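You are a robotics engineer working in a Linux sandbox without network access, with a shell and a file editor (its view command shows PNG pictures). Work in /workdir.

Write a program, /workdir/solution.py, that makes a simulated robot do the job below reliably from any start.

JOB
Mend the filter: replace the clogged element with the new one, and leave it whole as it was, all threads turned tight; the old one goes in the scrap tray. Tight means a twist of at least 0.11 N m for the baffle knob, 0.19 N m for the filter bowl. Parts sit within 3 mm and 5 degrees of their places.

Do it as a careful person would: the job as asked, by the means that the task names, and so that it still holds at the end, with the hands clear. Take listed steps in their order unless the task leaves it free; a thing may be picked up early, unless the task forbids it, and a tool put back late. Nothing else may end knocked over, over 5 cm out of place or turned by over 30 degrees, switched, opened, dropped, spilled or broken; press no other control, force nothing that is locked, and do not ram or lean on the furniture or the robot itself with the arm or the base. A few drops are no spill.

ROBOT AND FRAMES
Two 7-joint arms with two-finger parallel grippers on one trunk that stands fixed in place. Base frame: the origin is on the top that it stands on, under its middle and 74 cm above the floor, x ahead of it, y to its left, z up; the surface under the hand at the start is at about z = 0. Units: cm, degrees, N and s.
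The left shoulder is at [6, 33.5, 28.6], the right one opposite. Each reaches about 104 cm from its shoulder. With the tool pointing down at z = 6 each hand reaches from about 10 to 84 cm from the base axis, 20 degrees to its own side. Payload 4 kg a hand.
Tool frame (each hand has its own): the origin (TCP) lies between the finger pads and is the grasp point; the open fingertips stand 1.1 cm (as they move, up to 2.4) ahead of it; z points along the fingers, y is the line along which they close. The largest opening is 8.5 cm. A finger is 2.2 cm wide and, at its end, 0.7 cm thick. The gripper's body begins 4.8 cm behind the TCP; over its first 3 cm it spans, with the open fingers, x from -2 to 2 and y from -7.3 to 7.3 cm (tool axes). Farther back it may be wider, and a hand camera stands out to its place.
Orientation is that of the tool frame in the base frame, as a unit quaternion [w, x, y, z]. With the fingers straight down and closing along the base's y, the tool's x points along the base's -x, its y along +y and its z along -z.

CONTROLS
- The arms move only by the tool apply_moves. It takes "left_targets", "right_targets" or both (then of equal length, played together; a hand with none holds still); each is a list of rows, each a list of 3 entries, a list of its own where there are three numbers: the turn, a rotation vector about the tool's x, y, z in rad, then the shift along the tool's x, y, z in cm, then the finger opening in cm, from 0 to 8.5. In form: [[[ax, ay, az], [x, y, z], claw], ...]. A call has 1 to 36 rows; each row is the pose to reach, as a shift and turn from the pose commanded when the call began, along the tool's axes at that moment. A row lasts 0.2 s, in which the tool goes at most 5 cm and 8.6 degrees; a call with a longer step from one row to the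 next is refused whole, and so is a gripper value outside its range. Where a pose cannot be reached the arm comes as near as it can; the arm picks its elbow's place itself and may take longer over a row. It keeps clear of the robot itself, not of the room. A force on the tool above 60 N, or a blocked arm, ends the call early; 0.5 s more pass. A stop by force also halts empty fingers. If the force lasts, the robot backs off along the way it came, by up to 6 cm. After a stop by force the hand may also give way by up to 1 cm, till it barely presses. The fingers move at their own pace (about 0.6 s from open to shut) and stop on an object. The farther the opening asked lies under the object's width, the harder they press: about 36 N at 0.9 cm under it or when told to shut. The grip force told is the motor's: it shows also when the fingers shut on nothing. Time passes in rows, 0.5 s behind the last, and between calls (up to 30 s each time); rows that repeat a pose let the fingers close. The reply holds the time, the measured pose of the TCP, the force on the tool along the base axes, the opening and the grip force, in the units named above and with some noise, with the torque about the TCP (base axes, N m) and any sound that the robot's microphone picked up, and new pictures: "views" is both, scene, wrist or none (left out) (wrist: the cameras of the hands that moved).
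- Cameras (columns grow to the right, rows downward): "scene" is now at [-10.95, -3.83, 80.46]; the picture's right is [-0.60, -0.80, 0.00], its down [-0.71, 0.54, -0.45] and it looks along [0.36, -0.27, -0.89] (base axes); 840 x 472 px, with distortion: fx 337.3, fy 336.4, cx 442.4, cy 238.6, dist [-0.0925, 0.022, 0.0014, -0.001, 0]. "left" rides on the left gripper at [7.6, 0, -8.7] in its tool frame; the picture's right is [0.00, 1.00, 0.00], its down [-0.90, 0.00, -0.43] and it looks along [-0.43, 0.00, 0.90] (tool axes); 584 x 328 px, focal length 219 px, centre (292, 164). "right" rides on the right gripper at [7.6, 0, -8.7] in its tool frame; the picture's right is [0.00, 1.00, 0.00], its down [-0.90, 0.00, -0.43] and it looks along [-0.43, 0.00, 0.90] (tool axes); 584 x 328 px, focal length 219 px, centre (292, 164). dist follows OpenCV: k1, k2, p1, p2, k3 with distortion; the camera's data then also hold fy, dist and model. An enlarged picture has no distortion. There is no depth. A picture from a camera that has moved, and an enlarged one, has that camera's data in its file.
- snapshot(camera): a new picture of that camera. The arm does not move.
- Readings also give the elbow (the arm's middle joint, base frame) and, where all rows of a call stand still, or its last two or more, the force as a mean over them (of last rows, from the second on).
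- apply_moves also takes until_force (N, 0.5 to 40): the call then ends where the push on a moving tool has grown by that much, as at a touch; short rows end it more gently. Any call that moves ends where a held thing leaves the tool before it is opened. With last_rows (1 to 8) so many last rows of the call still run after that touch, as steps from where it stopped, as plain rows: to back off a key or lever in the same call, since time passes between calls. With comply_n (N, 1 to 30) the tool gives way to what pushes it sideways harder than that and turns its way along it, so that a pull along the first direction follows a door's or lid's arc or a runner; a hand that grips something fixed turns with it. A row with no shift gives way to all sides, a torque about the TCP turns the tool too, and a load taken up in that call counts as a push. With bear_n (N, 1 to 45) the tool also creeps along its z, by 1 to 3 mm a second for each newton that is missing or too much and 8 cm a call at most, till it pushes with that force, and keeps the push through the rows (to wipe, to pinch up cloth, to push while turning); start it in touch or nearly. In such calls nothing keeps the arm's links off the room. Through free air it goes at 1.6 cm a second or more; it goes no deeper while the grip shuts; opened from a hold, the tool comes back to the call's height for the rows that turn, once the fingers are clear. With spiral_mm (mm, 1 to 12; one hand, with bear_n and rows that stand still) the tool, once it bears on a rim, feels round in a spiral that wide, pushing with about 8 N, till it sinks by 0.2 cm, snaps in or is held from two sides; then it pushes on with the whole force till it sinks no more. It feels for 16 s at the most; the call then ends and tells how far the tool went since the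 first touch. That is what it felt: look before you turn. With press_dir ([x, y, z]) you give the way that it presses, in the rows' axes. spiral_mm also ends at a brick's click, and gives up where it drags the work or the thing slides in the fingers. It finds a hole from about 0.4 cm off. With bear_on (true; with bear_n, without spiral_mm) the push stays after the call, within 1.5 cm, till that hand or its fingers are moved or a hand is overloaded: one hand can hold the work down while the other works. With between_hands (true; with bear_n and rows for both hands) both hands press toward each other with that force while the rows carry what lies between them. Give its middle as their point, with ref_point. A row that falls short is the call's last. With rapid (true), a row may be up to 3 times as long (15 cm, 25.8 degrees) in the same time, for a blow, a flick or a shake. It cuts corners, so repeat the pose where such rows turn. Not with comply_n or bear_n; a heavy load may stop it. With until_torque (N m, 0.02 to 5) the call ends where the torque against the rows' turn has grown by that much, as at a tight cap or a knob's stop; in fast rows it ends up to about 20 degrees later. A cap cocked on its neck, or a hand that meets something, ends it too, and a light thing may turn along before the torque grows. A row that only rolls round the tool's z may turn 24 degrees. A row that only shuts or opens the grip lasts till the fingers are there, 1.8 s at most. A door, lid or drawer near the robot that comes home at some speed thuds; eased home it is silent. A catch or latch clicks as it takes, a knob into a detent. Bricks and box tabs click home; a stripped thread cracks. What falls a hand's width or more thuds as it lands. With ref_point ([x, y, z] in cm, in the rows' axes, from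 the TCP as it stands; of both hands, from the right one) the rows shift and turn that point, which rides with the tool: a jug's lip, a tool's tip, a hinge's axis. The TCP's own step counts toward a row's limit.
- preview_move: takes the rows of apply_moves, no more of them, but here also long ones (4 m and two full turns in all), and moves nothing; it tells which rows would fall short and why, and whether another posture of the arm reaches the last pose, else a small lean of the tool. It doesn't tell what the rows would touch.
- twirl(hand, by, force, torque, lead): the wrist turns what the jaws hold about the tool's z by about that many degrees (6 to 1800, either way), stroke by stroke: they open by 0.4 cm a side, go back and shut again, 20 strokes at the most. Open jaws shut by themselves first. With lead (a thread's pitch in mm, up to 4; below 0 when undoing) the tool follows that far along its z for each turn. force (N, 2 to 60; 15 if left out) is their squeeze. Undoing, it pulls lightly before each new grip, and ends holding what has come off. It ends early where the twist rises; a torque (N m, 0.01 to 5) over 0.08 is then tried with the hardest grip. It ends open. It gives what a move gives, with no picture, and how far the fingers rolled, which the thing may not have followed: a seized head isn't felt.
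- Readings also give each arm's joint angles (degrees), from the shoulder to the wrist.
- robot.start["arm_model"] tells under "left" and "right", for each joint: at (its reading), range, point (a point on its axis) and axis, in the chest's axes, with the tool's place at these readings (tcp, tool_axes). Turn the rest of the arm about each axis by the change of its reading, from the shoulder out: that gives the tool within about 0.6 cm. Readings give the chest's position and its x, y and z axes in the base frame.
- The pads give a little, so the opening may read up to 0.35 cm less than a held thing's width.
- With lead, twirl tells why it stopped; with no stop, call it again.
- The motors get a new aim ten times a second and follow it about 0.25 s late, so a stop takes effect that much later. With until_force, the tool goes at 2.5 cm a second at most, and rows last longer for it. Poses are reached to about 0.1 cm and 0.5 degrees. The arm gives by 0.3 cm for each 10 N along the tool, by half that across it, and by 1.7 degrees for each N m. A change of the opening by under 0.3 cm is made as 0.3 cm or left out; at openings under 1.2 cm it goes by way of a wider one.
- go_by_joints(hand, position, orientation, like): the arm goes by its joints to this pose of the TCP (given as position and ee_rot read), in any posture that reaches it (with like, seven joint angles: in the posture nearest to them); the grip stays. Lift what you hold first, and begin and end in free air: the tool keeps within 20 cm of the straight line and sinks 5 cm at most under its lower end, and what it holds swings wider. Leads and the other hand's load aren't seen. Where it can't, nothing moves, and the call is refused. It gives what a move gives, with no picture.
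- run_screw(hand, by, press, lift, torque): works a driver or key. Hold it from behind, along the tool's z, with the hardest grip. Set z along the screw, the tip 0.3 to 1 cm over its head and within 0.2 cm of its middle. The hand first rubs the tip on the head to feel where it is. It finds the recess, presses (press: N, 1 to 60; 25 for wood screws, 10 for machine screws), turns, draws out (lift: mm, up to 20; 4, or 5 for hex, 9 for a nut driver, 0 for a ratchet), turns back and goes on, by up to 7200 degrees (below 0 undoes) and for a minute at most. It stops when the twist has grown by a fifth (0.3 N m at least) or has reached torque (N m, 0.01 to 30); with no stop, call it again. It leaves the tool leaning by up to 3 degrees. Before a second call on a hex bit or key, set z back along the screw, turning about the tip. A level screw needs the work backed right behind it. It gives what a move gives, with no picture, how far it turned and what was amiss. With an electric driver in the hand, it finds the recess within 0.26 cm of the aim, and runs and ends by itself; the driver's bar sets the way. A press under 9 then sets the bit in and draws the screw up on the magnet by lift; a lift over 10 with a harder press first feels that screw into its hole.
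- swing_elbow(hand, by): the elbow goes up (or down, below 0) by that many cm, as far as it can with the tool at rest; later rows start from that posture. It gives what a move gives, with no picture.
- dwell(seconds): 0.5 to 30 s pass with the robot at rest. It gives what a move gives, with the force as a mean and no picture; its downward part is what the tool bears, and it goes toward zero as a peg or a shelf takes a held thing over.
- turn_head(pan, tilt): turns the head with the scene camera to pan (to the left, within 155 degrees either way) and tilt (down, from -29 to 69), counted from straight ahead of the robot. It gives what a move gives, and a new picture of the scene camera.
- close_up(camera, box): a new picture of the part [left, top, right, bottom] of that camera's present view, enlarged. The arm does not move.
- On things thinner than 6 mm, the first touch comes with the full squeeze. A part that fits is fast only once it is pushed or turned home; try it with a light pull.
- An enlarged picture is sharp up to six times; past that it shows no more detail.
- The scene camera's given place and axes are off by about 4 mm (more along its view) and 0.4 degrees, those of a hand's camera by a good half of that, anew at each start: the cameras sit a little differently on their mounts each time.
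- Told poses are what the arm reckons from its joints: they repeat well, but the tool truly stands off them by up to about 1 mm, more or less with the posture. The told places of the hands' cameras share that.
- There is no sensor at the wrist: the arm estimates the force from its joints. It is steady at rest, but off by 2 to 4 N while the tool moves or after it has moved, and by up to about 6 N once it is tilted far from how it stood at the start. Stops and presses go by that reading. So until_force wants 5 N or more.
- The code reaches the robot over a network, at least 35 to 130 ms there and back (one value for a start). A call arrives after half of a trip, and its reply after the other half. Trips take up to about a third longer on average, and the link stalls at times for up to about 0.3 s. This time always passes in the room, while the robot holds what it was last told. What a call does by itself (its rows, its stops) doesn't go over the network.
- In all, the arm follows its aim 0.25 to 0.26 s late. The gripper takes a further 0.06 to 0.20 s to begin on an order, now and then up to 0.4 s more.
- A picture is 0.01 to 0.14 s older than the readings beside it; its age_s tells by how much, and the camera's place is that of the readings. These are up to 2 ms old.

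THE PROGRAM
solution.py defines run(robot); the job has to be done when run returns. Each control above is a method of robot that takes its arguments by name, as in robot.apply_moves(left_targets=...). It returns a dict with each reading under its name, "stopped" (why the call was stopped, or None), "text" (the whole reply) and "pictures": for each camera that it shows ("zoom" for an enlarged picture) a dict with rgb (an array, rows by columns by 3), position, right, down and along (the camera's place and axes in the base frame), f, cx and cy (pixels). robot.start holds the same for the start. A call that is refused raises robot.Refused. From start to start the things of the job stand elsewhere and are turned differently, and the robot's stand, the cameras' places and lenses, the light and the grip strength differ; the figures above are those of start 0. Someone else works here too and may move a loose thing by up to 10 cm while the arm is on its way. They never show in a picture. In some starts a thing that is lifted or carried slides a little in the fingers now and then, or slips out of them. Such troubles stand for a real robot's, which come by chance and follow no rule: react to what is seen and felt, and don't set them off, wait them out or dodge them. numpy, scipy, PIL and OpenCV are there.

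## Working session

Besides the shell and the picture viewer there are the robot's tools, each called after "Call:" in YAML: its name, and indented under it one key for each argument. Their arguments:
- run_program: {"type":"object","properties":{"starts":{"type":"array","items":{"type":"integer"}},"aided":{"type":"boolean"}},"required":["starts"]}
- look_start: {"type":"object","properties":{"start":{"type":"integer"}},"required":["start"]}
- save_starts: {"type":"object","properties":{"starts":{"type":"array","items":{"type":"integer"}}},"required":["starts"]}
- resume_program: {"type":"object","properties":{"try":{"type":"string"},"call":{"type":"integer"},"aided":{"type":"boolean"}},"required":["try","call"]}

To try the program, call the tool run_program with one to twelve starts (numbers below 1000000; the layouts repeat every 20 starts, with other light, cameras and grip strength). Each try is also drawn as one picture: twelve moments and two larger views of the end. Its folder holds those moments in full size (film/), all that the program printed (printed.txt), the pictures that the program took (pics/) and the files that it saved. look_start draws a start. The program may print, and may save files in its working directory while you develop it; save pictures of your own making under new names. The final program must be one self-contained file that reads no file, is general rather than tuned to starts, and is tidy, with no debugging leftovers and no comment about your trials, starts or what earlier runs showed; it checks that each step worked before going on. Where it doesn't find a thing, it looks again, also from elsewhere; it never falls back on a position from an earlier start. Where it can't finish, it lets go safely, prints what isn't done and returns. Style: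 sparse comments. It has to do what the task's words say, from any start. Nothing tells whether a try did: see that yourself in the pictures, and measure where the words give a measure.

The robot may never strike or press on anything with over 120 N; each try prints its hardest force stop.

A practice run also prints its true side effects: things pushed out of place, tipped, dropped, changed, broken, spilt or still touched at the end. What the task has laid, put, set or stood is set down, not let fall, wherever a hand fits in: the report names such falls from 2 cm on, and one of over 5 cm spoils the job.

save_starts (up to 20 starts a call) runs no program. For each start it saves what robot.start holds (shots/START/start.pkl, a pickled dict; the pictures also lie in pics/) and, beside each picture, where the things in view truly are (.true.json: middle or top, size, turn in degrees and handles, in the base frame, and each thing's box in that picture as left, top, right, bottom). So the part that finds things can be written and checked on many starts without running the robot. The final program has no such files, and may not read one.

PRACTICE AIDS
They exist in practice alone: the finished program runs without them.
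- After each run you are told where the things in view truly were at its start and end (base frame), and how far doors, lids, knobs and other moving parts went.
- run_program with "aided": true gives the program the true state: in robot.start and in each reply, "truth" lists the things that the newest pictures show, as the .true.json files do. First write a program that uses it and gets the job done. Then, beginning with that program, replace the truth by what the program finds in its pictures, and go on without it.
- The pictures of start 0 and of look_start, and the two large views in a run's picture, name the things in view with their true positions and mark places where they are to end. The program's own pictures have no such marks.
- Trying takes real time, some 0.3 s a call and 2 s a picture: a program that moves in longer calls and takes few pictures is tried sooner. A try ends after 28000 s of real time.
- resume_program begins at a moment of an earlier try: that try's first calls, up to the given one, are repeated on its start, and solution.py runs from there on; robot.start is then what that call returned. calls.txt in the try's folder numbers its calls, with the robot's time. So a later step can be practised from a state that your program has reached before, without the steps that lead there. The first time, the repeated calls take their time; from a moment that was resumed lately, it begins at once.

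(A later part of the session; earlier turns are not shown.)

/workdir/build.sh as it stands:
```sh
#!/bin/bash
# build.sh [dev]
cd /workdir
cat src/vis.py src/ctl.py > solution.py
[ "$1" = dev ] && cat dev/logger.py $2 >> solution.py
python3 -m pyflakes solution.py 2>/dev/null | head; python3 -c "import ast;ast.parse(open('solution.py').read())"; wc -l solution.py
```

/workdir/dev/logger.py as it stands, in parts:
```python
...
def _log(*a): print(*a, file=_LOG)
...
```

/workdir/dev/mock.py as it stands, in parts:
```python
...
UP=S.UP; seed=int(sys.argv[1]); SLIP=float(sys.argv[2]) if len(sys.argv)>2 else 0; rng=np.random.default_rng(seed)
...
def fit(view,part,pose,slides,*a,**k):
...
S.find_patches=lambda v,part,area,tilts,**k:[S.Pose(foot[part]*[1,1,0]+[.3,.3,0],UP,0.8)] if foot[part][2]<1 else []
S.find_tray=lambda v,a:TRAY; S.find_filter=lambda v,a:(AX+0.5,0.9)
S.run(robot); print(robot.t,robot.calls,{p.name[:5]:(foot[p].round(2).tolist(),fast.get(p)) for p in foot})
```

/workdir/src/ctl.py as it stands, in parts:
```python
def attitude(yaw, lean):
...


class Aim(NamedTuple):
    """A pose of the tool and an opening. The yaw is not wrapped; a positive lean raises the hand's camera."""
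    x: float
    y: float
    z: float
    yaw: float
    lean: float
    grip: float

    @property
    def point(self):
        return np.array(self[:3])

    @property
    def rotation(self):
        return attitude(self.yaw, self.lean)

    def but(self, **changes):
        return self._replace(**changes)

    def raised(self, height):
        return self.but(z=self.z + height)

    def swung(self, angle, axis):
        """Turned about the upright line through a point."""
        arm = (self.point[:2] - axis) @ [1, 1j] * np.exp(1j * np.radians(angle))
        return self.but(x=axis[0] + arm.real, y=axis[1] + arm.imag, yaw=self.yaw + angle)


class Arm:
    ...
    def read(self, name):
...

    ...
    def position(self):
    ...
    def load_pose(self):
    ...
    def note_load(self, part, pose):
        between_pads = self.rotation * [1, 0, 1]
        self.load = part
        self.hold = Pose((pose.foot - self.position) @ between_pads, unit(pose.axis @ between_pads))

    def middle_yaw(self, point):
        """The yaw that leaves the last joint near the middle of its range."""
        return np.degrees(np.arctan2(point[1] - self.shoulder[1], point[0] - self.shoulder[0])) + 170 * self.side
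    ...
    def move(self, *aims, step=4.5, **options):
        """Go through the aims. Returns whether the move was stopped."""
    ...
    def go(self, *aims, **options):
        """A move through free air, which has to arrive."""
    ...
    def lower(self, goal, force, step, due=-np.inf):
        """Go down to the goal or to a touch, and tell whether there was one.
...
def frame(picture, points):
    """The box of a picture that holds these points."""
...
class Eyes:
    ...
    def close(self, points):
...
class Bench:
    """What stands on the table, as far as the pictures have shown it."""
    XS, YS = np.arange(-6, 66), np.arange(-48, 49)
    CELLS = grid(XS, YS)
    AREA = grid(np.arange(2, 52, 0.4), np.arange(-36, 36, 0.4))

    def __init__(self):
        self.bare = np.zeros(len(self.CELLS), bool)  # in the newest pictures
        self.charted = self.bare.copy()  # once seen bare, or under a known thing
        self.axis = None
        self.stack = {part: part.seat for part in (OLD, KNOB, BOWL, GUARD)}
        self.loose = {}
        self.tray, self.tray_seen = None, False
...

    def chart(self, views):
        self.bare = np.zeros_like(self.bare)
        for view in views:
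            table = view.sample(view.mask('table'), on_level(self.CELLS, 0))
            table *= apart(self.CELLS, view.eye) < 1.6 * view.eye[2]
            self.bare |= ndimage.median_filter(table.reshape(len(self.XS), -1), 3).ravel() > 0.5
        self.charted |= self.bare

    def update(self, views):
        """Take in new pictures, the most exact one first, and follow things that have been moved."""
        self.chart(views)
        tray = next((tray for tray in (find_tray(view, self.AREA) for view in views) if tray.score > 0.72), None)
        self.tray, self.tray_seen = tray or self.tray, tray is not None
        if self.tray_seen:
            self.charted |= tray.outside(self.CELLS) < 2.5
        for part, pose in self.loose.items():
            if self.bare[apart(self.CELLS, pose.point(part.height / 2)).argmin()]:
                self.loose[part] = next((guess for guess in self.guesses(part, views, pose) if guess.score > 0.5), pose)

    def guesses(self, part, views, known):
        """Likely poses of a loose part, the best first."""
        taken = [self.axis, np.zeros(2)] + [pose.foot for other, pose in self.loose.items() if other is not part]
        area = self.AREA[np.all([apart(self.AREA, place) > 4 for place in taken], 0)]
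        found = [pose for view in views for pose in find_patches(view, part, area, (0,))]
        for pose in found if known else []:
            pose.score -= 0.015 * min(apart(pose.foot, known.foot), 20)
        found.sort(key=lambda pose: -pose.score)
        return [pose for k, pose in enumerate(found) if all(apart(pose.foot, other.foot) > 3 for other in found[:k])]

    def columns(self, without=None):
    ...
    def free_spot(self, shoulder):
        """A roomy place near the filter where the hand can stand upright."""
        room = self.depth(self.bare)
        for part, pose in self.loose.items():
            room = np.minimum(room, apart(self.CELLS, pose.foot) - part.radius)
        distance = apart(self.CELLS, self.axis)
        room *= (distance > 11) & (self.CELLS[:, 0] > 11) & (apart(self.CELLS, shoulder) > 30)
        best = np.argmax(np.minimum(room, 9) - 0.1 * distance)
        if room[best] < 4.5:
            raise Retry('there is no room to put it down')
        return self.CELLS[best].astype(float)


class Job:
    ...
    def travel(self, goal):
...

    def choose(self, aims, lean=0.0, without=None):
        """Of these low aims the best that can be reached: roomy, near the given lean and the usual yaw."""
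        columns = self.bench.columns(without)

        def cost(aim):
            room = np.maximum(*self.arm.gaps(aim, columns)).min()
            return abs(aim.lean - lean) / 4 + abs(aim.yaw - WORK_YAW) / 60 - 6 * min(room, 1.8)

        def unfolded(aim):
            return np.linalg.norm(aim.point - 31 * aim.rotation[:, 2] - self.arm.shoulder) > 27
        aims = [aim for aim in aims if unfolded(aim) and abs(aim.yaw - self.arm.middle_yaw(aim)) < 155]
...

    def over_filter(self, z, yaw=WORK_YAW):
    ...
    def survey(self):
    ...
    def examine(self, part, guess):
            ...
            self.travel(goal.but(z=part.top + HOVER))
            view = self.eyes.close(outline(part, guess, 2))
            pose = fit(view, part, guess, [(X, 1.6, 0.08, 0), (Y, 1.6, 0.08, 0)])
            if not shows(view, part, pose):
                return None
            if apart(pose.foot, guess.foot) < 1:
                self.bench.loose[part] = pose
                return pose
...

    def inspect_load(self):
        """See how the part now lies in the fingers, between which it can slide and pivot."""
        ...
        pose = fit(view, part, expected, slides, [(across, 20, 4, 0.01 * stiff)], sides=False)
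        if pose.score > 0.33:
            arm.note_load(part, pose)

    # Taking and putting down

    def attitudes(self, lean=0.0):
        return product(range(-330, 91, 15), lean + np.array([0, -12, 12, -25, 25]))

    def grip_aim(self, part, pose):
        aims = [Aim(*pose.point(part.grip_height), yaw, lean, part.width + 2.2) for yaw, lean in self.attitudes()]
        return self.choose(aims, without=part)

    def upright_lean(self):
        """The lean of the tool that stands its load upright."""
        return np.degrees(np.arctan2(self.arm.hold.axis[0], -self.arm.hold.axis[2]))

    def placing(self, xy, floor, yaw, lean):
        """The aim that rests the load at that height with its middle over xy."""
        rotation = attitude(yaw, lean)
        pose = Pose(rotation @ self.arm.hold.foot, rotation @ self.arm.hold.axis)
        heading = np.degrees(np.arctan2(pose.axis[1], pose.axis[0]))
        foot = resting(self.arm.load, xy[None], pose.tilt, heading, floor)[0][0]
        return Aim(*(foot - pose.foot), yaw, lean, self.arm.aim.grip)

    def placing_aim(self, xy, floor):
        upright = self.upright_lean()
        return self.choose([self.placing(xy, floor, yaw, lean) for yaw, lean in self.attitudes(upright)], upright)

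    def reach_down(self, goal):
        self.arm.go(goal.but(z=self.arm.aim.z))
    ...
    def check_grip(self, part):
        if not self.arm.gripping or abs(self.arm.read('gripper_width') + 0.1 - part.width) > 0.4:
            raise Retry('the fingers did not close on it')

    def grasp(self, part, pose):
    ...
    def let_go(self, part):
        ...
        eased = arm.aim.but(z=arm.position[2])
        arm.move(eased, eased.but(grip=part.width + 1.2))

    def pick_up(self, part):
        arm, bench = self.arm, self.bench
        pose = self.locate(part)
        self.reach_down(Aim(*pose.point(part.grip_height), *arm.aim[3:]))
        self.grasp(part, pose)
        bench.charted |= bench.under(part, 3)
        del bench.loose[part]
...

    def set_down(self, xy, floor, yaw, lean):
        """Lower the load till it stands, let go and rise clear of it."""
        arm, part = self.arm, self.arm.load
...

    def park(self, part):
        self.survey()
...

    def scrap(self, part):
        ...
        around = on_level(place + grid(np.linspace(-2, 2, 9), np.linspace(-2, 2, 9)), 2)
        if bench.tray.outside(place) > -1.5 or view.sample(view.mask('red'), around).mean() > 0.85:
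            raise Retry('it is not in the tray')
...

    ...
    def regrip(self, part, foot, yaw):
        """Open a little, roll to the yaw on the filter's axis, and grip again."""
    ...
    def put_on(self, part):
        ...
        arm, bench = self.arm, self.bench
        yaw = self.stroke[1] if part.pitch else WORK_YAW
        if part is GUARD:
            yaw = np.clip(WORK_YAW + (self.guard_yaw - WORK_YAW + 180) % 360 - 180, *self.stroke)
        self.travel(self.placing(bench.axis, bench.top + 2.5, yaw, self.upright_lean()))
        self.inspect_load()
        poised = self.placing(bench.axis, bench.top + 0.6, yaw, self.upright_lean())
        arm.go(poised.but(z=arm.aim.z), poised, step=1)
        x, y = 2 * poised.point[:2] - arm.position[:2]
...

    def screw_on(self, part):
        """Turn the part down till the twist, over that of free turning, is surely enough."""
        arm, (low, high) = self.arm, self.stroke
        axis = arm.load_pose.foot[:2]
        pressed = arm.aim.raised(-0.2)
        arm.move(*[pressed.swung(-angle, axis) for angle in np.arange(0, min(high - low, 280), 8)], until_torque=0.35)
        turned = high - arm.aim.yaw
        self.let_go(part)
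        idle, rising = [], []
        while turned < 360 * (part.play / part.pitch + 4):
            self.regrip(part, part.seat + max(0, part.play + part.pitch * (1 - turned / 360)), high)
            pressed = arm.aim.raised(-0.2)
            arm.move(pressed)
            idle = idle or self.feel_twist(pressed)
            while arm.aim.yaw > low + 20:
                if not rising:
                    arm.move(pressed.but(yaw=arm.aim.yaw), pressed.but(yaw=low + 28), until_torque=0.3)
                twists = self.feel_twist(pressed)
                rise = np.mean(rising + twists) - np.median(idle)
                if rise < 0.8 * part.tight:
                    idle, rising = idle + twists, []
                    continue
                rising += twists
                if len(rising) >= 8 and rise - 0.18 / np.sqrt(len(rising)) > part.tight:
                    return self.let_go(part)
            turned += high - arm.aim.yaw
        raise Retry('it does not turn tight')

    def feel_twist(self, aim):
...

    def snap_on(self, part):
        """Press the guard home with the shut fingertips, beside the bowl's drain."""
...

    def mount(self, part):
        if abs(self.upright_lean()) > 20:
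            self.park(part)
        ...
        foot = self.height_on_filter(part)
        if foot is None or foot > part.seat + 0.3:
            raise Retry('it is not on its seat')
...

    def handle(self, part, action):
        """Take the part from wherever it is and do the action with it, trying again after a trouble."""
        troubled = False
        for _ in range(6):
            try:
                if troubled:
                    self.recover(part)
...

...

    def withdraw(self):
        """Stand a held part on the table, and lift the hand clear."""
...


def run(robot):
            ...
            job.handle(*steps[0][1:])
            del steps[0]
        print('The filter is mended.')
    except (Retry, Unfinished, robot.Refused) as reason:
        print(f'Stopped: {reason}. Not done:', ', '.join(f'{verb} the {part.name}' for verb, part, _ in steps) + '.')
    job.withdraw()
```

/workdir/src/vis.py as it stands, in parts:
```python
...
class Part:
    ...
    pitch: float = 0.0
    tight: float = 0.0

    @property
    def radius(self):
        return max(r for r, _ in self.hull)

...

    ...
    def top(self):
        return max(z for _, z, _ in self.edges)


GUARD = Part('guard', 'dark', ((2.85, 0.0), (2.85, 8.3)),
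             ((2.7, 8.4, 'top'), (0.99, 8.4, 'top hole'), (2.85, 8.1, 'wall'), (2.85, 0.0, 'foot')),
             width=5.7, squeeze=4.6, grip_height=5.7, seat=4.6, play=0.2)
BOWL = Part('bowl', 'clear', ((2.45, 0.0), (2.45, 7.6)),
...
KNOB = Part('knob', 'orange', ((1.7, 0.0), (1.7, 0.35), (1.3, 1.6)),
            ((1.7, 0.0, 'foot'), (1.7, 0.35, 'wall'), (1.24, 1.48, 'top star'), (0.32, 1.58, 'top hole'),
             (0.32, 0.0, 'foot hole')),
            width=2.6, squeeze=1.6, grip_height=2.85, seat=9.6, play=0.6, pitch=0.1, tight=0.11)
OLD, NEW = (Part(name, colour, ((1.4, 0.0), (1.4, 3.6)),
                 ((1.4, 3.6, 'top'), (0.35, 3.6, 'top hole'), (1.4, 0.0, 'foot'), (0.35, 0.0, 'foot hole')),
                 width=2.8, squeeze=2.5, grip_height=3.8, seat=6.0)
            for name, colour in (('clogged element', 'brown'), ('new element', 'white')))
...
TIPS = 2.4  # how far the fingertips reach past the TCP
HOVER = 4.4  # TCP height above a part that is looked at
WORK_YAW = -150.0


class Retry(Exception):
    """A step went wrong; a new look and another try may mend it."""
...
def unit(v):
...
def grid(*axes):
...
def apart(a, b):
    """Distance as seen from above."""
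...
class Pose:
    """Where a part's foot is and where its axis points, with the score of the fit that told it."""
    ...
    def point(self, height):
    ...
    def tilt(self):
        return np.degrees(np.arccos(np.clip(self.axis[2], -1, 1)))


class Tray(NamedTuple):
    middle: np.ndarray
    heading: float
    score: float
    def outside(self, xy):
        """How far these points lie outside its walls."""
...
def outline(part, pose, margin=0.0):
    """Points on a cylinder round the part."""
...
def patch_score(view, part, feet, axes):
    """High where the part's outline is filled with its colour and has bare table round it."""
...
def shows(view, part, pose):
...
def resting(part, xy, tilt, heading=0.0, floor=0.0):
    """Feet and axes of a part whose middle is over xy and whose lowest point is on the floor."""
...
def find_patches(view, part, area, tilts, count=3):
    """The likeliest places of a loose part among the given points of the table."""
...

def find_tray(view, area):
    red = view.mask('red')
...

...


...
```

View /tmp/a.png

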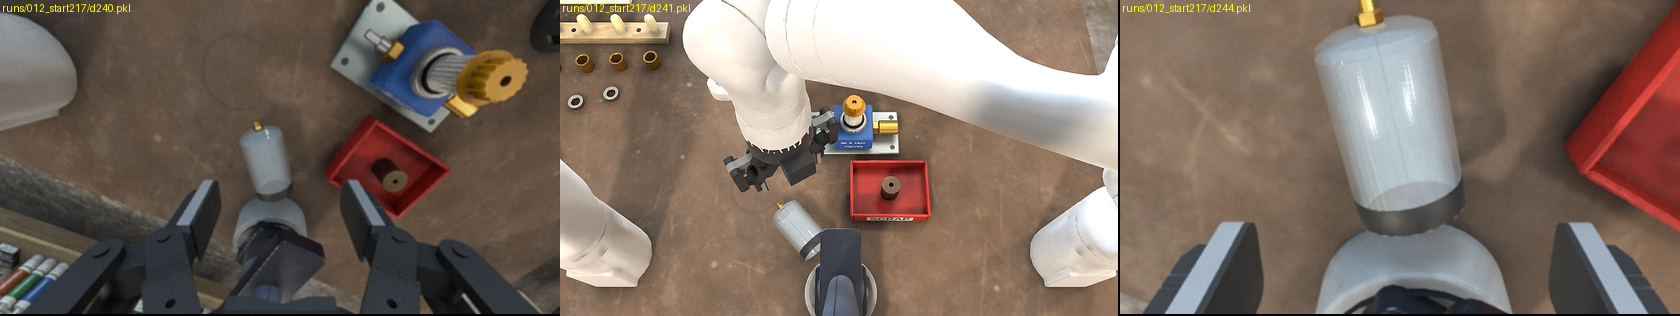

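```bash
cd /workdir && cp src/vis.py dev/vis_v2.py && cp src/ctl.py dev/ctl_v2.py && python3 - <<'EOF'
import re
def sub(s, a, b):
    assert s.count(a) == 1, (s.count(a), a)
    return s.replace(a, b)
v = open('src/vis.py').read()
v = sub(v, """    tight: float = 0.0

""", """    tight: float = 0.0
    rests: tuple = (0, 90)  # tilts at which it can rest on the table
    reversible: bool = False

""")
v = sub(v, """        return max(z for _, z, _ in self.edges)
""", """        return max(z for _, z, _ in self.edges)

    @property
    def waist(self):
        return np.mean([z for r, z in self.hull if r == self.radius])
""")
v = sub(v, """(2.85, 8.1, 'wall'), (2.85, 0.0, 'foot')),
             width=5.7, squeeze=4.6, grip_height=5.7, seat=4.6, play=0.2)""", """(2.85, 8.1, 'wall'), (2.85, 0.0, 'foot'),
              (2.55, 0.0, 'foot hole')),
             width=5.7, squeeze=4.6, grip_height=5.7, seat=4.6, play=0.2, rests=(0, 90, 180))""")
v = sub(v, "pitch=0.1, tight=0.11)", "pitch=0.1, tight=0.11, rests=(0, 108, 180))")
v = sub(v, "grip_height=3.8, seat=6.0)", "grip_height=3.8, seat=6.0, reversible=True)")
v = sub(v, """WORK_YAW = -150.0
""", """WORK_YAW = -150.0
LEANS = -40, 60  # within which the hand and its camera stay off the table
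""")
v = sub(v, """        return np.degrees(np.arccos(np.clip(self.axis[2], -1, 1)))
""", """        return np.degrees(np.arccos(np.clip(self.axis[2], -1, 1)))

    @property
    def heading(self):
        return np.degrees(np.arctan2(self.axis[1], self.axis[0]))
""")
v = sub(v, """def find_tray(view, area):""", '''def fit_resting(view, part, guess):
    """The pose near the guess, standing or fallen, that best fits the picture; None if none does."""
    near = guess.point(part.height / 2)[:2] + grid(*[np.arange(-3, 3.1, 0.3)] * 2)
    starts = [guess] + [rough for tilt in part.rests for rough in find_patches(view, part, near, [tilt], 1)]
    poses = []
    for start in starts:
        if 10 < start.tilt < 170:
            for heading in (start.heading, start.heading + 180):
                feet, axes = resting(part, start.point(part.height / 2)[None, :2], part.rests[1], heading)
                poses.append(fit(view, part, Pose(feet[0], axes[0]), [(X, 1.2, 0.12, 0), (Y, 1.2, 0.12, 0)], [(UP, 15, 3, 0)]))
        else:
            poses.append(fit(view, part, start, [(X, 1.6, 0.08, 0), (Y, 1.6, 0.08, 0)]))

    def merit(pose):
        likely = 0.04 * (pose.tilt < 10) + 0.01 * pose.axis @ guess.axis
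        return pose.score + 0.3 * patch_score(view, part, pose.foot[None], pose.axis[None])[0] + likely
    return max((pose for pose in poses if shows(view, part, pose)), key=merit, default=None)


def find_tray(view, area):''')
open('src/vis.py', 'w').write(v)

c = open('src/ctl.py').read()
c = sub(c, '''class Aim(NamedTuple):''', '''def upright_lean(axis):
    """The lean of the tool that stands up a load with this axis in the tool frame."""
    return np.degrees(np.arctan2(axis[0], -axis[2]))


def tip_depth(lean):
    """How far the lower corner of a fingertip lies under the TCP."""
    return TIPS * np.cos(np.radians(lean)) + 1.1 * abs(np.sin(np.radians(lean)))


class Aim(NamedTuple):''')
c = sub(c, '''unit(pose.axis @ between_pads))
''', '''unit(pose.axis @ between_pads))
        if part.reversible and self.hold.axis[2] > 0:
            self.hold = Pose(self.hold.point(part.height), -self.hold.axis)
''')
c = sub(c, "AREA = grid(np.arange(2, 52, 0.4), np.arange(-36, 36, 0.4))", "AREA = grid(np.arange(0, 54, 0.4), np.arange(-44, 40, 0.4))")
c = sub(c, '''            if self.bare[apart(self.CELLS, pose.point(part.height / 2)).argmin()]:
''', '''            if self.bare[apart(self.CELLS, pose.point(part.height / 2)).argmin()] and not self.in_tray(part):
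''')
c = sub(c, '''    def chart(self, views):''', '''    def in_tray(self, part):
        return bool(self.tray) and self.tray.outside(self.loose[part].point(part.height / 2)[:2]) < -1

    def chart(self, views):''')
c = sub(c, '''        area = self.AREA[np.all([apart(self.AREA, place) > 4 for place in taken], 0)]
        found = [pose for view in views for pose in find_patches(view, part, area, (0,))]
''', '''        near = (apart(self.AREA, self.axis) < 30) | (apart(self.AREA, known.foot if known else self.axis) < 16)
        area = self.AREA[near & np.all([apart(self.AREA, place) > 4 for place in taken], 0)]
        found = [pose for view in views for pose in find_patches(view, part, area, part.rests[:2])]
''')
c = sub(c, '''        return [pose for k, pose in enumerate(found) if all(apart(pose.foot, other.foot) > 3 for other in found[:k])]
''', '''        middles = [pose.point(part.height / 2) for pose in found]
        return [pose for k, pose in enumerate(found) if all(apart(middles[k], other) > 3 for other in middles[:k])]
''')
c = sub(c, '''        room *= (distance > 11) & (self.CELLS[:, 0] > 11) & (apart(self.CELLS, shoulder) > 30)
''', '''        room *= (distance > 11) & (self.CELLS[:, 0] > 11) & (apart(self.CELLS, [0, 0]) > 19) & (apart(self.CELLS, shoulder) > 30)
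''')
c = sub(c, '''    def choose(self, aims, lean=0.0, without=None):
        """Of these low aims the best that can be reached: roomy, near the given lean and the usual yaw."""
''', '''    def choose(self, aims, misfit, without=None):
        """Of these low aims the best that can be reached: roomy, with a small misfit, near the usual yaw."""
''')
c = sub(c, '''            return abs(aim.lean - lean) / 4 + abs(aim.yaw - WORK_YAW) / 60 - 6 * min(room, 1.8)
''', '''            return misfit(aim) / 4 + abs(aim.yaw - WORK_YAW) / 60 - 6 * min(room, 1.8) - 20 * min(room, 0.3)
''')
c = sub(c, '''            view = self.eyes.close(outline(part, guess, 2))
            pose = fit(view, part, guess, [(X, 1.6, 0.08, 0), (Y, 1.6, 0.08, 0)])
            if not shows(view, part, pose):
                return None
            if apart(pose.foot, guess.foot) < 1:
''', '''            ends = Pose(guess.point(-1.5), guess.axis), Pose(guess.point(1.5), guess.axis)
            view = self.eyes.close(np.concatenate([outline(part, end, 2.5) for end in ends]))
            pose = fit_resting(view, part, guess)
            if not pose:
                return None
            if apart(pose.point(part.height / 2), guess.point(part.height / 2)) < 1:
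''')
c = sub(c, '''        if pose.score > 0.33:
            arm.note_load(part, pose)
''', '''        slid = np.linalg.norm(pose.point(part.height) - expected.point(part.height)) > 0.3
        if pose.score > 0.33 and (slid or pose.axis @ expected.axis < np.cos(np.radians(4))):
            arm.note_load(part, pose)
''')
c = sub(c, c[c.index("    def attitudes(self"):c.index("    def placing(self")], '''    def attitudes(self, lean=0.0):
        return product(range(-330, 91, 15), np.unique(np.clip(lean + np.array([0, -12, 12, -25, 25]), *LEANS)))

    def grip_aim(self, part, pose):
        x, y, _ = pose.point(part.height / 2)
        aims = [Aim(x, y, part.grip_height, yaw, lean, part.width + 2.2) for yaw, lean in self.attitudes()]
        return self.choose(aims, lambda aim: abs(aim.lean), part)

    def righting_aim(self, part, pose):
        """A grip on a fallen part, leaned toward its top so that the wrist can then stand it up."""
        waist, aims = pose.point(part.waist), []
        yaws = range(-330, 91, 30) if pose.tilt > 170 else pose.heading + np.arange(-540, 181, 180)
        for yaw, lean in product(yaws, (-40, -35, -25, -12, 0, 12, 25, 40, 50)):
            along = attitude(yaw, lean)[:, 2]
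            back = max(1, (waist[2] - tip_depth(lean) - 0.15) / along[2])
            aims.append(Aim(*(waist - back * along), yaw, lean, 2 * part.radius + 2.2))

        def misfit(aim):
            axis = pose.axis @ aim.rotation
            lean = upright_lean(-axis if part.reversible and axis[2] > 0 else axis)
            return abs(aim.lean) / 3 + (part is not OLD) * max(lean - LEANS[1] + 5, LEANS[0] - lean, 0)
        return self.choose(aims, misfit, part)

''')
c = sub(c, '''        heading = np.degrees(np.arctan2(pose.axis[1], pose.axis[0]))
        foot = resting(self.arm.load, xy[None], pose.tilt, heading, floor)[0][0]
''', '''        foot = resting(self.arm.load, xy[None], pose.tilt, pose.heading, floor)[0][0]
''')
c = sub(c, '''        upright = self.upright_lean()
        return self.choose([self.placing(xy, floor, yaw, lean) for yaw, lean in self.attitudes(upright)], upright)
''', '''        """The aim that stands the load there or, if the wrist cannot lean that far, lays it on its side."""
        best = upright_lean(self.arm.hold.axis)
        if not LEANS[0] - 16 < best < LEANS[1] + 16:
            best -= 90 * np.sign(best)
        aims = [self.placing(xy, floor, yaw, lean) for yaw, lean in self.attitudes(best)]
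        return self.choose(aims, lambda aim: abs(aim.lean - best))
''')
c = sub(c, '''        if not self.arm.gripping or abs(self.arm.read('gripper_width') + 0.1 - part.width) > 0.4:
''', '''        if not (self.arm.gripping and part.width - 0.5 < self.arm.read('gripper_width') < 2 * part.radius + 0.3):
''')
c = sub(c, '''        arm.move(eased, eased.but(grip=part.width + 1.2))

''', '''        width = max(part.width, arm.read('gripper_width') * arm.gripping)
        arm.move(eased, eased.but(grip=min(width + 1.2, 8.5)))

''')
c = sub(c, '''        self.reach_down(Aim(*pose.point(part.grip_height), *arm.aim[3:]))
        self.grasp(part, pose)
''', '''        goal = Aim(*pose.point(part.grip_height), *arm.aim[3:])
        if pose.tilt > 10:
            goal = self.righting_aim(part, pose)
            self.travel(goal.raised(7))
        self.reach_down(goal)
        self.grasp(part, pose)
''')
c = sub(c, c[c.index('        """Lower the load till it stands'):c.index("    def park(self")], '''        """Lower the load till it rests, let go and rise clear of it."""
        arm, part = self.arm, self.arm.load
        self.travel(self.placing(xy, floor + 3.5, yaw, lean))
        self.inspect_load()
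        goal = self.placing(xy, floor, yaw, lean)
        lowest = floor + tip_depth(lean) - 0.2
        due = max(goal.z, lowest) + 0.5
        arm.go(goal.but(z=arm.aim.z))
        arm.lower(goal.but(z=max(goal.z - 0.8, lowest)), force=5, step=0.25, due=due)
        if arm.position[2] > due + 0.5:
            raise Retry('something is in the way under it')
        held = arm.load_pose
        feet, axes = resting(part, xy[None], 0 if held.tilt < 35 else part.rests[1], held.heading, floor)
        self.let_go(part)
        self.bench.loose[part] = Pose(feet[0], axes[0])
        arm.go(arm.aim.but(z=floor + part.top + HOVER), step=1.5)

''')
c = sub(c, '''        if bench.tray.outside(place) > -1.5 or view''', '''        if not bench.in_tray(part) or view''')
c = sub(c, '''        yaw = self.stroke[1] if part.pitch else WORK_YAW
        if part is GUARD:
            yaw = np.clip(WORK_YAW + (self.guard_yaw - WORK_YAW + 180) % 360 - 180, *self.stroke)
        self.travel(self.placing(bench.axis, bench.top + 2.5, yaw, self.upright_lean()))
        self.inspect_load()
        poised = self.placing(bench.axis, bench.top + 0.6, yaw, self.upright_lean())
''', '''        turn = (self.guard_yaw - WORK_YAW + 180) % 360 - 180 if part is GUARD else 0
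        yaw = np.clip(WORK_YAW + turn, *self.stroke)
        self.travel(self.placing(bench.axis, bench.top + 2.5, yaw, upright_lean(arm.hold.axis)))
        self.inspect_load()
        poised = self.placing(bench.axis, bench.top + 0.6, yaw, upright_lean(arm.hold.axis))
''')
c = sub(c, c[c.index("    def screw_on(self"):c.index("    def snap_on(self")], '''    def screw_on(self, part):
        """Turn the part down, stroke by stroke, till it has held against enough twist more than once."""
        arm, (low, high) = self.arm, self.stroke
        axis, pressed = arm.load_pose.foot[:2], arm.aim.raised(-0.2)
        arm.move(pressed, *[pressed.swung(-angle, axis) for angle in np.arange(8, pressed.yaw - low, 8)], until_torque=0.35)
        turned, twists = pressed.yaw - arm.aim.yaw, []
        self.let_go(part)
        while turned < 360 * (part.play / part.pitch + 4):
            self.regrip(part, part.seat + max(0, part.play + part.pitch * (1 - turned / 360)), high)
            pressed = arm.aim.raised(-0.2)
            if not twists:
                arm.move(pressed, pressed.but(yaw=low + 21), until_torque=0.3)
            twist = self.feel_twist(part, pressed)
            turned += high - arm.aim.yaw
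            twists = twists + [twist] if twist > part.tight else []
            if len(twists) > 1 and np.mean(twists) - 0.15 / np.sqrt(len(twists)) > part.tight:
                return
        raise Retry('it does not turn tight')

    def feel_twist(self, part, aim):
        """Turn a little farther and let go. The drop in torque is the twist, free of the reading's offset."""
        arm = self.arm
        arm.move(*[aim.but(yaw=arm.aim.yaw - angle) for angle in (0, 7, 14, 21)])
        loaded = arm.read('wrist_torque')[2]
        self.let_go(part)
        return loaded - arm.read('wrist_torque')[2]

''')
c = sub(c, "        if abs(self.upright_lean()) > 20:", "        if abs(upright_lean(self.arm.hold.axis)) > 20:")
c = sub(c, "foot > part.seat + 0.3:", "foot > part.seat + 0.25:")
c = sub(c, '''        for _ in range(6):
            try:
                if troubled''', '''        for _ in range(9):
            try:
                if troubled''')
c = sub(c, '''    def withdraw(self):''', '''    def still_scrapped(self):
        self.travel(self.over_filter(28))
        self.survey()
        return self.bench.in_tray(OLD)

    def withdraw(self):''')
c = sub(c, '''            del steps[0]
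''', '''            del steps[0]
        if not job.still_scrapped():
            steps = [('scrap', OLD, job.scrap)]
            job.handle(OLD, job.scrap)
''')
open('src/ctl.py', 'w').write(c)
EOF
sed -i 's/^S.find_tray=/S.fit_resting=lambda v,part,g:(lambda p:p if p.score else None)(fit(v,part,g,0))\nS.find_tray=/' dev/mock.py
./build.sh && for s in 1 2; do python3 dev/mock.py $s; done; python3 dev/mock.py 3 0.004 | tail -8
```

```text
1202 solution.py
The filter is mended.
486.956101842343 245 {'clogg': ([31.0, -19.0, 0.4], None), 'knob': ([21.0, -2.0, 9.6], 1), 'bowl': ([21.0, -2.0, 4.6], 1), 'guard': ([21.0, -2.0, 4.6], 1), 'new e': ([21.0, -2.0, 6.0], None)}
The filter is mended.
483.54071722695846 242 {'clogg': ([31.0, -19.0, 0.4], None), 'knob': ([21.0, -2.0, 9.6], 1), 'bowl': ([21.0, -2.0, 4.6], 1), 'guard': ([21.0, -2.0, 4.6], 1), 'new e': ([21.0, -2.0, 6.0], None)}
   SLIP bowl
The bowl: it slipped out of the fingers.
   SLIP bowl
The bowl: it slipped out of the fingers.
   SLIP guard
The guard: it slipped out of the fingers.
The filter is mended.
614.1395893827213 317 {'clogg': ([31.0, -19.0, 0.4], None), 'knob': ([21.0, -2.0, 9.6], 1), 'bowl': ([21.0, -2.0, 4.6], 1), 'guard': ([21.0, -2.0, 4.6], 1), 'new e': ([21.0, -2.0, 6.0], None)}
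```

```bash
cd /workdir && cat > dev/drop.py <<'EOF'
_dropped = set()
_rng = np.random.default_rng()
def _dropper(orig):
    def action(s, part):
        if part in _dropped:
            return orig(s, part)
        _dropped.add(part)
        s.survey()
        spot = s.bench.free_spot(s.arm.shoulder)
        goal = s.placing(spot, 7, WORK_YAW + _rng.uniform(-60, 60), _rng.uniform(20, 45) + 10 * (part is KNOB))
        s.travel(goal)
        _log('DROP', part.name, spot)
        s.arm.move(goal.but(grip=part.width + 2.2), goal.but(grip=part.width + 2.2))
    action.__name__ = orig.__name__
    return action
Job.park, Job.scrap, Job.mount = _dropper(Job.park), _dropper(Job.scrap), _dropper(Job.mount)
EOF
./build.sh dev dev/drop.py; python3 dev/mock.py 1 | tail -4
```

```text
1282 solution.py
The new element: it slipped out of the fingers.
The filter is mended.
time 558.3253326115816
558.3253326115816 319 {'clogg': ([31.0, -19.0, 0.4], None), 'knob': ([21.0, -2.0, 9.6], 1), 'bowl': ([21.0, -2.0, 4.6], 1), 'guard': ([21.0, -2.0, 4.6], 1), 'new e': ([21.0, -2.0, 6.0], None)}
```

Call:
run_program:
  starts: [210,214,218,215]
  aided: true

```text
start 210: the program ran to its end; ended at 439 s after 618 calls; force stops 0; side effects: none; picture: runs/013_start210/film.png
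truly, at the start (base frame, cm): new element middle [8.5, -3.3, 1.8], turned -42.0 degrees; filter bowl middle [21.0, -2.0, 9.2], turned -90.0 degrees; bowl guard middle [21.0, -2.0, 8.8], turned -90.0 degrees; scrap tray top [31.0, -19.4, 0.4], turned -108.0 degrees; leaflet middle [54.1, -3.9, 13.3], turned -95.0 degrees; scrap tray middle [31.0, -19.4, 1.4], turned -108.0 degrees; push-in bulb middle [40.5, 33.1, 3.2], turned -90.0 degrees
truly, at the end (base frame, cm): swirl ring middle [21.0, -2.0, 5.3], turned -90.0 degrees; new element middle [8.5, -3.3, 1.8], turned -42.0 degrees; baffle knob middle [11.9, 20.9, 0.8], turned -15.0 degrees; filter bowl middle [20.4, 13.5, 2.4], turned 120.0 degrees; bowl guard middle [36.1, 7.9, 4.2], turned 129.0 degrees; clogged element middle [44.3, 31.4, 1.4], turned -37.0 degrees; push-in bulb middle [40.5, 38.9, 3.2], turned -90.0 degrees; push-in bulb middle [40.5, 33.1, 3.2], turned -90.0 degrees; push-in bulb middle [40.5, 44.7, 3.2], turned -90.0 degrees; socket sleeve middle [33.9, 39.0, 1.3], turned -90.0 degrees; socket sleeve middle [33.8, 44.4, 1.3], turned -90.0 degrees; socket sleeve middle [34.2, 33.0, 1.3], turned -89.0 degrees; spacer ring middle [28.2, 39.1, 0.5], turned -90.0 degrees; push-in bulb middle [40.5, 50.5, 3.2], turned -90.0 degrees; spacer ring middle [26.6, 44.8, 0.5], turned -90.0 degrees; socket sleeve middle [33.5, 50.2, 1.3], turned -90.0 degrees
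The guard: it slipped out of the fingers.
The bowl: it slipped out of the fingers.
The knob: it slipped out of the fingers.
The clogged element: it slipped out of the fingers.
The clogged element: the fingers did not close on it.
The clogged element: the fingers did not close on it.
The clogged element: the fingers did not close on it.
The clogged element: the fingers did not close on it.
The clogged element: the fingers did not close on it.
The clogged element: the fingers did not close on it.
The clogged element: the fingers did not close on it.
The clogged element: the fingers did not close on it.
Stopped: the clogged element keeps giving trouble. Not done: scrap the clogged element, put in the new element, screw on the knob, screw on the bowl, put back the guard.
time 439.0

start 214: the program ran to its end; ended at 576 s after 246 calls; force stops 0; side effects: none; picture: runs/013_start214/film.png
truly, at the start (base frame, cm): new element middle [30.2, -2.9, 1.8], turned 152.0 degrees; filter bowl middle [21.0, -12.0, 9.2], turned -90.0 degrees; bowl guard middle [21.0, -12.0, 8.8], turned -90.0 degrees; scrap tray top [26.4, -27.6, 0.4], turned -69.0 degrees; leaflet middle [51.3, -23.0, 13.3], turned -98.0 degrees; scrap tray middle [26.4, -27.6, 1.4], turned -69.0 degrees; push-in bulb middle [40.5, 23.1, 3.2], turned -90.0 degrees
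truly, at the end (base frame, cm): swirl ring middle [21.0, -12.0, 5.3], turned -90.0 degrees; new element middle [30.2, -2.9, 1.8], turned 152.0 degrees; baffle knob middle [21.0, -12.0, 10.9], turned -78.0 degrees; filter bowl middle [38.2, 3.4, 4.6], turned -45.0 degrees; bowl guard middle [34.1, -13.0, 4.2], turned -80.0 degrees; clogged element middle [21.0, -12.0, 7.8], turned -90.0 degrees; scrap tray top [26.4, -27.6, 0.4], turned -69.0 degrees; scrap tray middle [26.4, -27.6, 1.4], turned -69.0 degrees; leaflet middle [51.3, -23.0, 13.3], turned -98.0 degrees; push-in bulb middle [40.5, 40.5, 3.2], turned -90.0 degrees; push-in bulb middle [40.5, 34.7, 3.2], turned -90.0 degrees; leaflet middle [56.9, 50.0, 13.3], turned -90.0 degrees; socket sleeve middle [33.5, 40.2, 1.3], turned -90.0 degrees; push-in bulb middle [40.5, 28.9, 3.2], turned -90.0 degrees; pendant stem middle [29.0, 52.0, 11.6], turned -90.0 degrees; socket sleeve middle [33.8, 34.4, 1.3], turned -90.0 degrees
The guard: it slipped out of the fingers.
The bowl: the hand did not get there.
The knob: the fingers did not close on it.
The knob: the fingers did not close on it.
The knob: the fingers did not close on it.
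The knob: the fingers did not close on it.
The knob: the fingers did not close on it.
The knob: the fingers did not close on it.
The knob: the fingers did not close on it.
The knob: the fingers did not close on it.
The knob: the fingers did not close on it.
Stopped: the knob keeps giving trouble. Not done: unscrew the knob, scrap the clogged element, put in the new element, screw on the knob, screw on the bowl, put back the guard.
time 575.6

start 218: the program ran to its end; ended at 529 s after 383 calls; force stops 0; side effects: none; picture: runs/013_start218/film.png
truly, at the start (base frame, cm): new element middle [27.9, 9.4, 1.8], turned 144.0 degrees; filter bowl middle [16.0, -2.0, 9.2], turned -90.0 degrees; bowl guard middle [16.0, -2.0, 8.8], turned -90.0 degrees; scrap tray top [21.0, -21.3, 0.4], turned -101.0 degrees; leaflet middle [47.2, -3.4, 13.3], turned -75.0 degrees; scrap tray middle [21.0, -21.3, 1.4], turned -101.0 degrees; push-in bulb middle [35.5, 33.1, 3.2], turned -90.0 degrees; socket sleeve middle [29.4, 32.8, 1.3], turned -90.0 degrees; push-in bulb middle [35.5, 38.9, 3.2], turned -90.0 degrees
truly, at the end (base frame, cm): swirl ring middle [16.0, -2.0, 5.3], turned -90.0 degrees; new element middle [27.9, 9.4, 1.8], turned 144.0 degrees; baffle knob middle [19.0, 30.0, 0.8], turned 138.0 degrees; filter bowl middle [24.4, 19.4, 2.4], turned -59.0 degrees; bowl guard middle [30.1, -7.8, 2.8], turned -180.0 degrees; clogged element middle [13.6, 13.8, 1.4], turned -65.0 degrees; scrap tray top [18.1, -21.0, 0.4], turned -99.0 degrees; scrap tray middle [18.1, -21.0, 1.4], turned -99.0 degrees; push-in bulb middle [35.5, 44.7, 3.2], turned -90.0 degrees; push-in bulb middle [35.5, 38.9, 3.2], turned -90.0 degrees;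 push-in bulb middle [35.5, 50.5, 3.2], turned -90.0 degrees; push-in bulb middle [35.5, 33.1, 3.2], turned -90.0 degrees; leaflet middle [47.2, -3.4, 13.3], turned -75.0 degrees; leaflet middle [51.9, 60.0, 13.3], turned -90.0 degrees; socket sleeve middle [28.8, 44.4, 1.3], turned -90.0 degrees; socket sleeve middle [29.1, 38.6, 1.3], turned -90.0 degrees
The guard: it slipped out of the fingers.
The bowl: it slipped out of the fingers.
The knob: the hand did not get there.
The clogged element: it slipped out of the fingers.
The clogged element: the fingers did not close on it.
The clogged element: the fingers did not close on it.
The clogged element: it slipped out of the fingers.
The clogged element: something is in the way of the fingers.
The clogged element: the fingers did not close on it.
The clogged element: something is in the way of the fingers.
The clogged element: the fingers did not close on it.
The clogged element: the fingers did not close on it.
Stopped: the clogged element keeps giving trouble. Not done: scrap the clogged element, put in the new element, screw on the knob, screw on the bowl, put back the guard.
time 529.1

start 215: the program ran to its end; ended at 652 s after 369 calls; force stops 0; side effects: none; picture: runs/013_start215/film.png
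truly, at the start (base frame, cm): new element middle [29.7, -1.6, 1.8], turned -130.0 degrees; baffle knob middle [21.0, 3.0, 10.4], turned -90.0 degrees; filter bowl middle [21.0, 3.0, 9.2], turned -90.0 degrees; bowl guard middle [21.0, 3.0, 8.8], turned -90.0 degrees; scrap tray top [19.5, -13.1, 0.4], turned -108.0 degrees; leaflet middle [48.2, 4.8, 13.3], turned -94.0 degrees; push-in bulb middle [40.5, 38.1, 3.2], turned -90.0 degrees; scrap tray middle [19.5, -13.1, 1.4], turned -108.0 degrees; socket sleeve middle [34.4, 37.8, 1.3], turned -90.0 degrees
truly, at the end (base frame, cm): swirl ring middle [21.0, 3.0, 5.3], turned -90.0 degrees; new element middle [21.0, 2.9, 7.8], turned -112.0 degrees; baffle knob middle [21.0, 3.0, 10.4], turned -58.0 degrees; filter bowl middle [21.0, 3.0, 9.2], turned 75.0 degrees; bowl guard middle [21.0, 3.0, 8.8], turned 104.0 degrees; clogged element middle [19.5, -13.5, 2.2], turned -90.0 degrees; scrap tray top [19.5, -13.1, 0.4], turned -108.0 degrees; scrap tray middle [19.5, -13.1, 1.4], turned -108.0 degrees; leaflet middle [48.2, 4.8, 13.3], turned -94.0 degrees; push-in bulb middle [40.5, 43.9, 3.2], turned -90.0 degrees; push-in bulb middle [40.5, 38.1, 3.2], turned -90.0 degrees; push-in bulb middle [40.5, 49.7, 3.2], turned -90.0 degrees; socket sleeve middle [34.1, 43.6, 1.3], turned -90.0 degrees; socket sleeve middle [34.4, 37.8, 1.3], turned -90.0 degrees; push-in bulb middle [40.5, 55.5, 3.2], turned -90.0 degrees; socket sleeve middle [33.8, 49.4, 1.3], turned -90.0 degrees
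The guard: it slipped out of the fingers.
The bowl: it slipped out of the fingers.
The knob: it slipped out of the fingers.
The clogged element: the hand did not get there.
The new element: it slipped out of the fingers.
The bowl: it was askew in the fingers.
The filter is mended.
time 651.6
```

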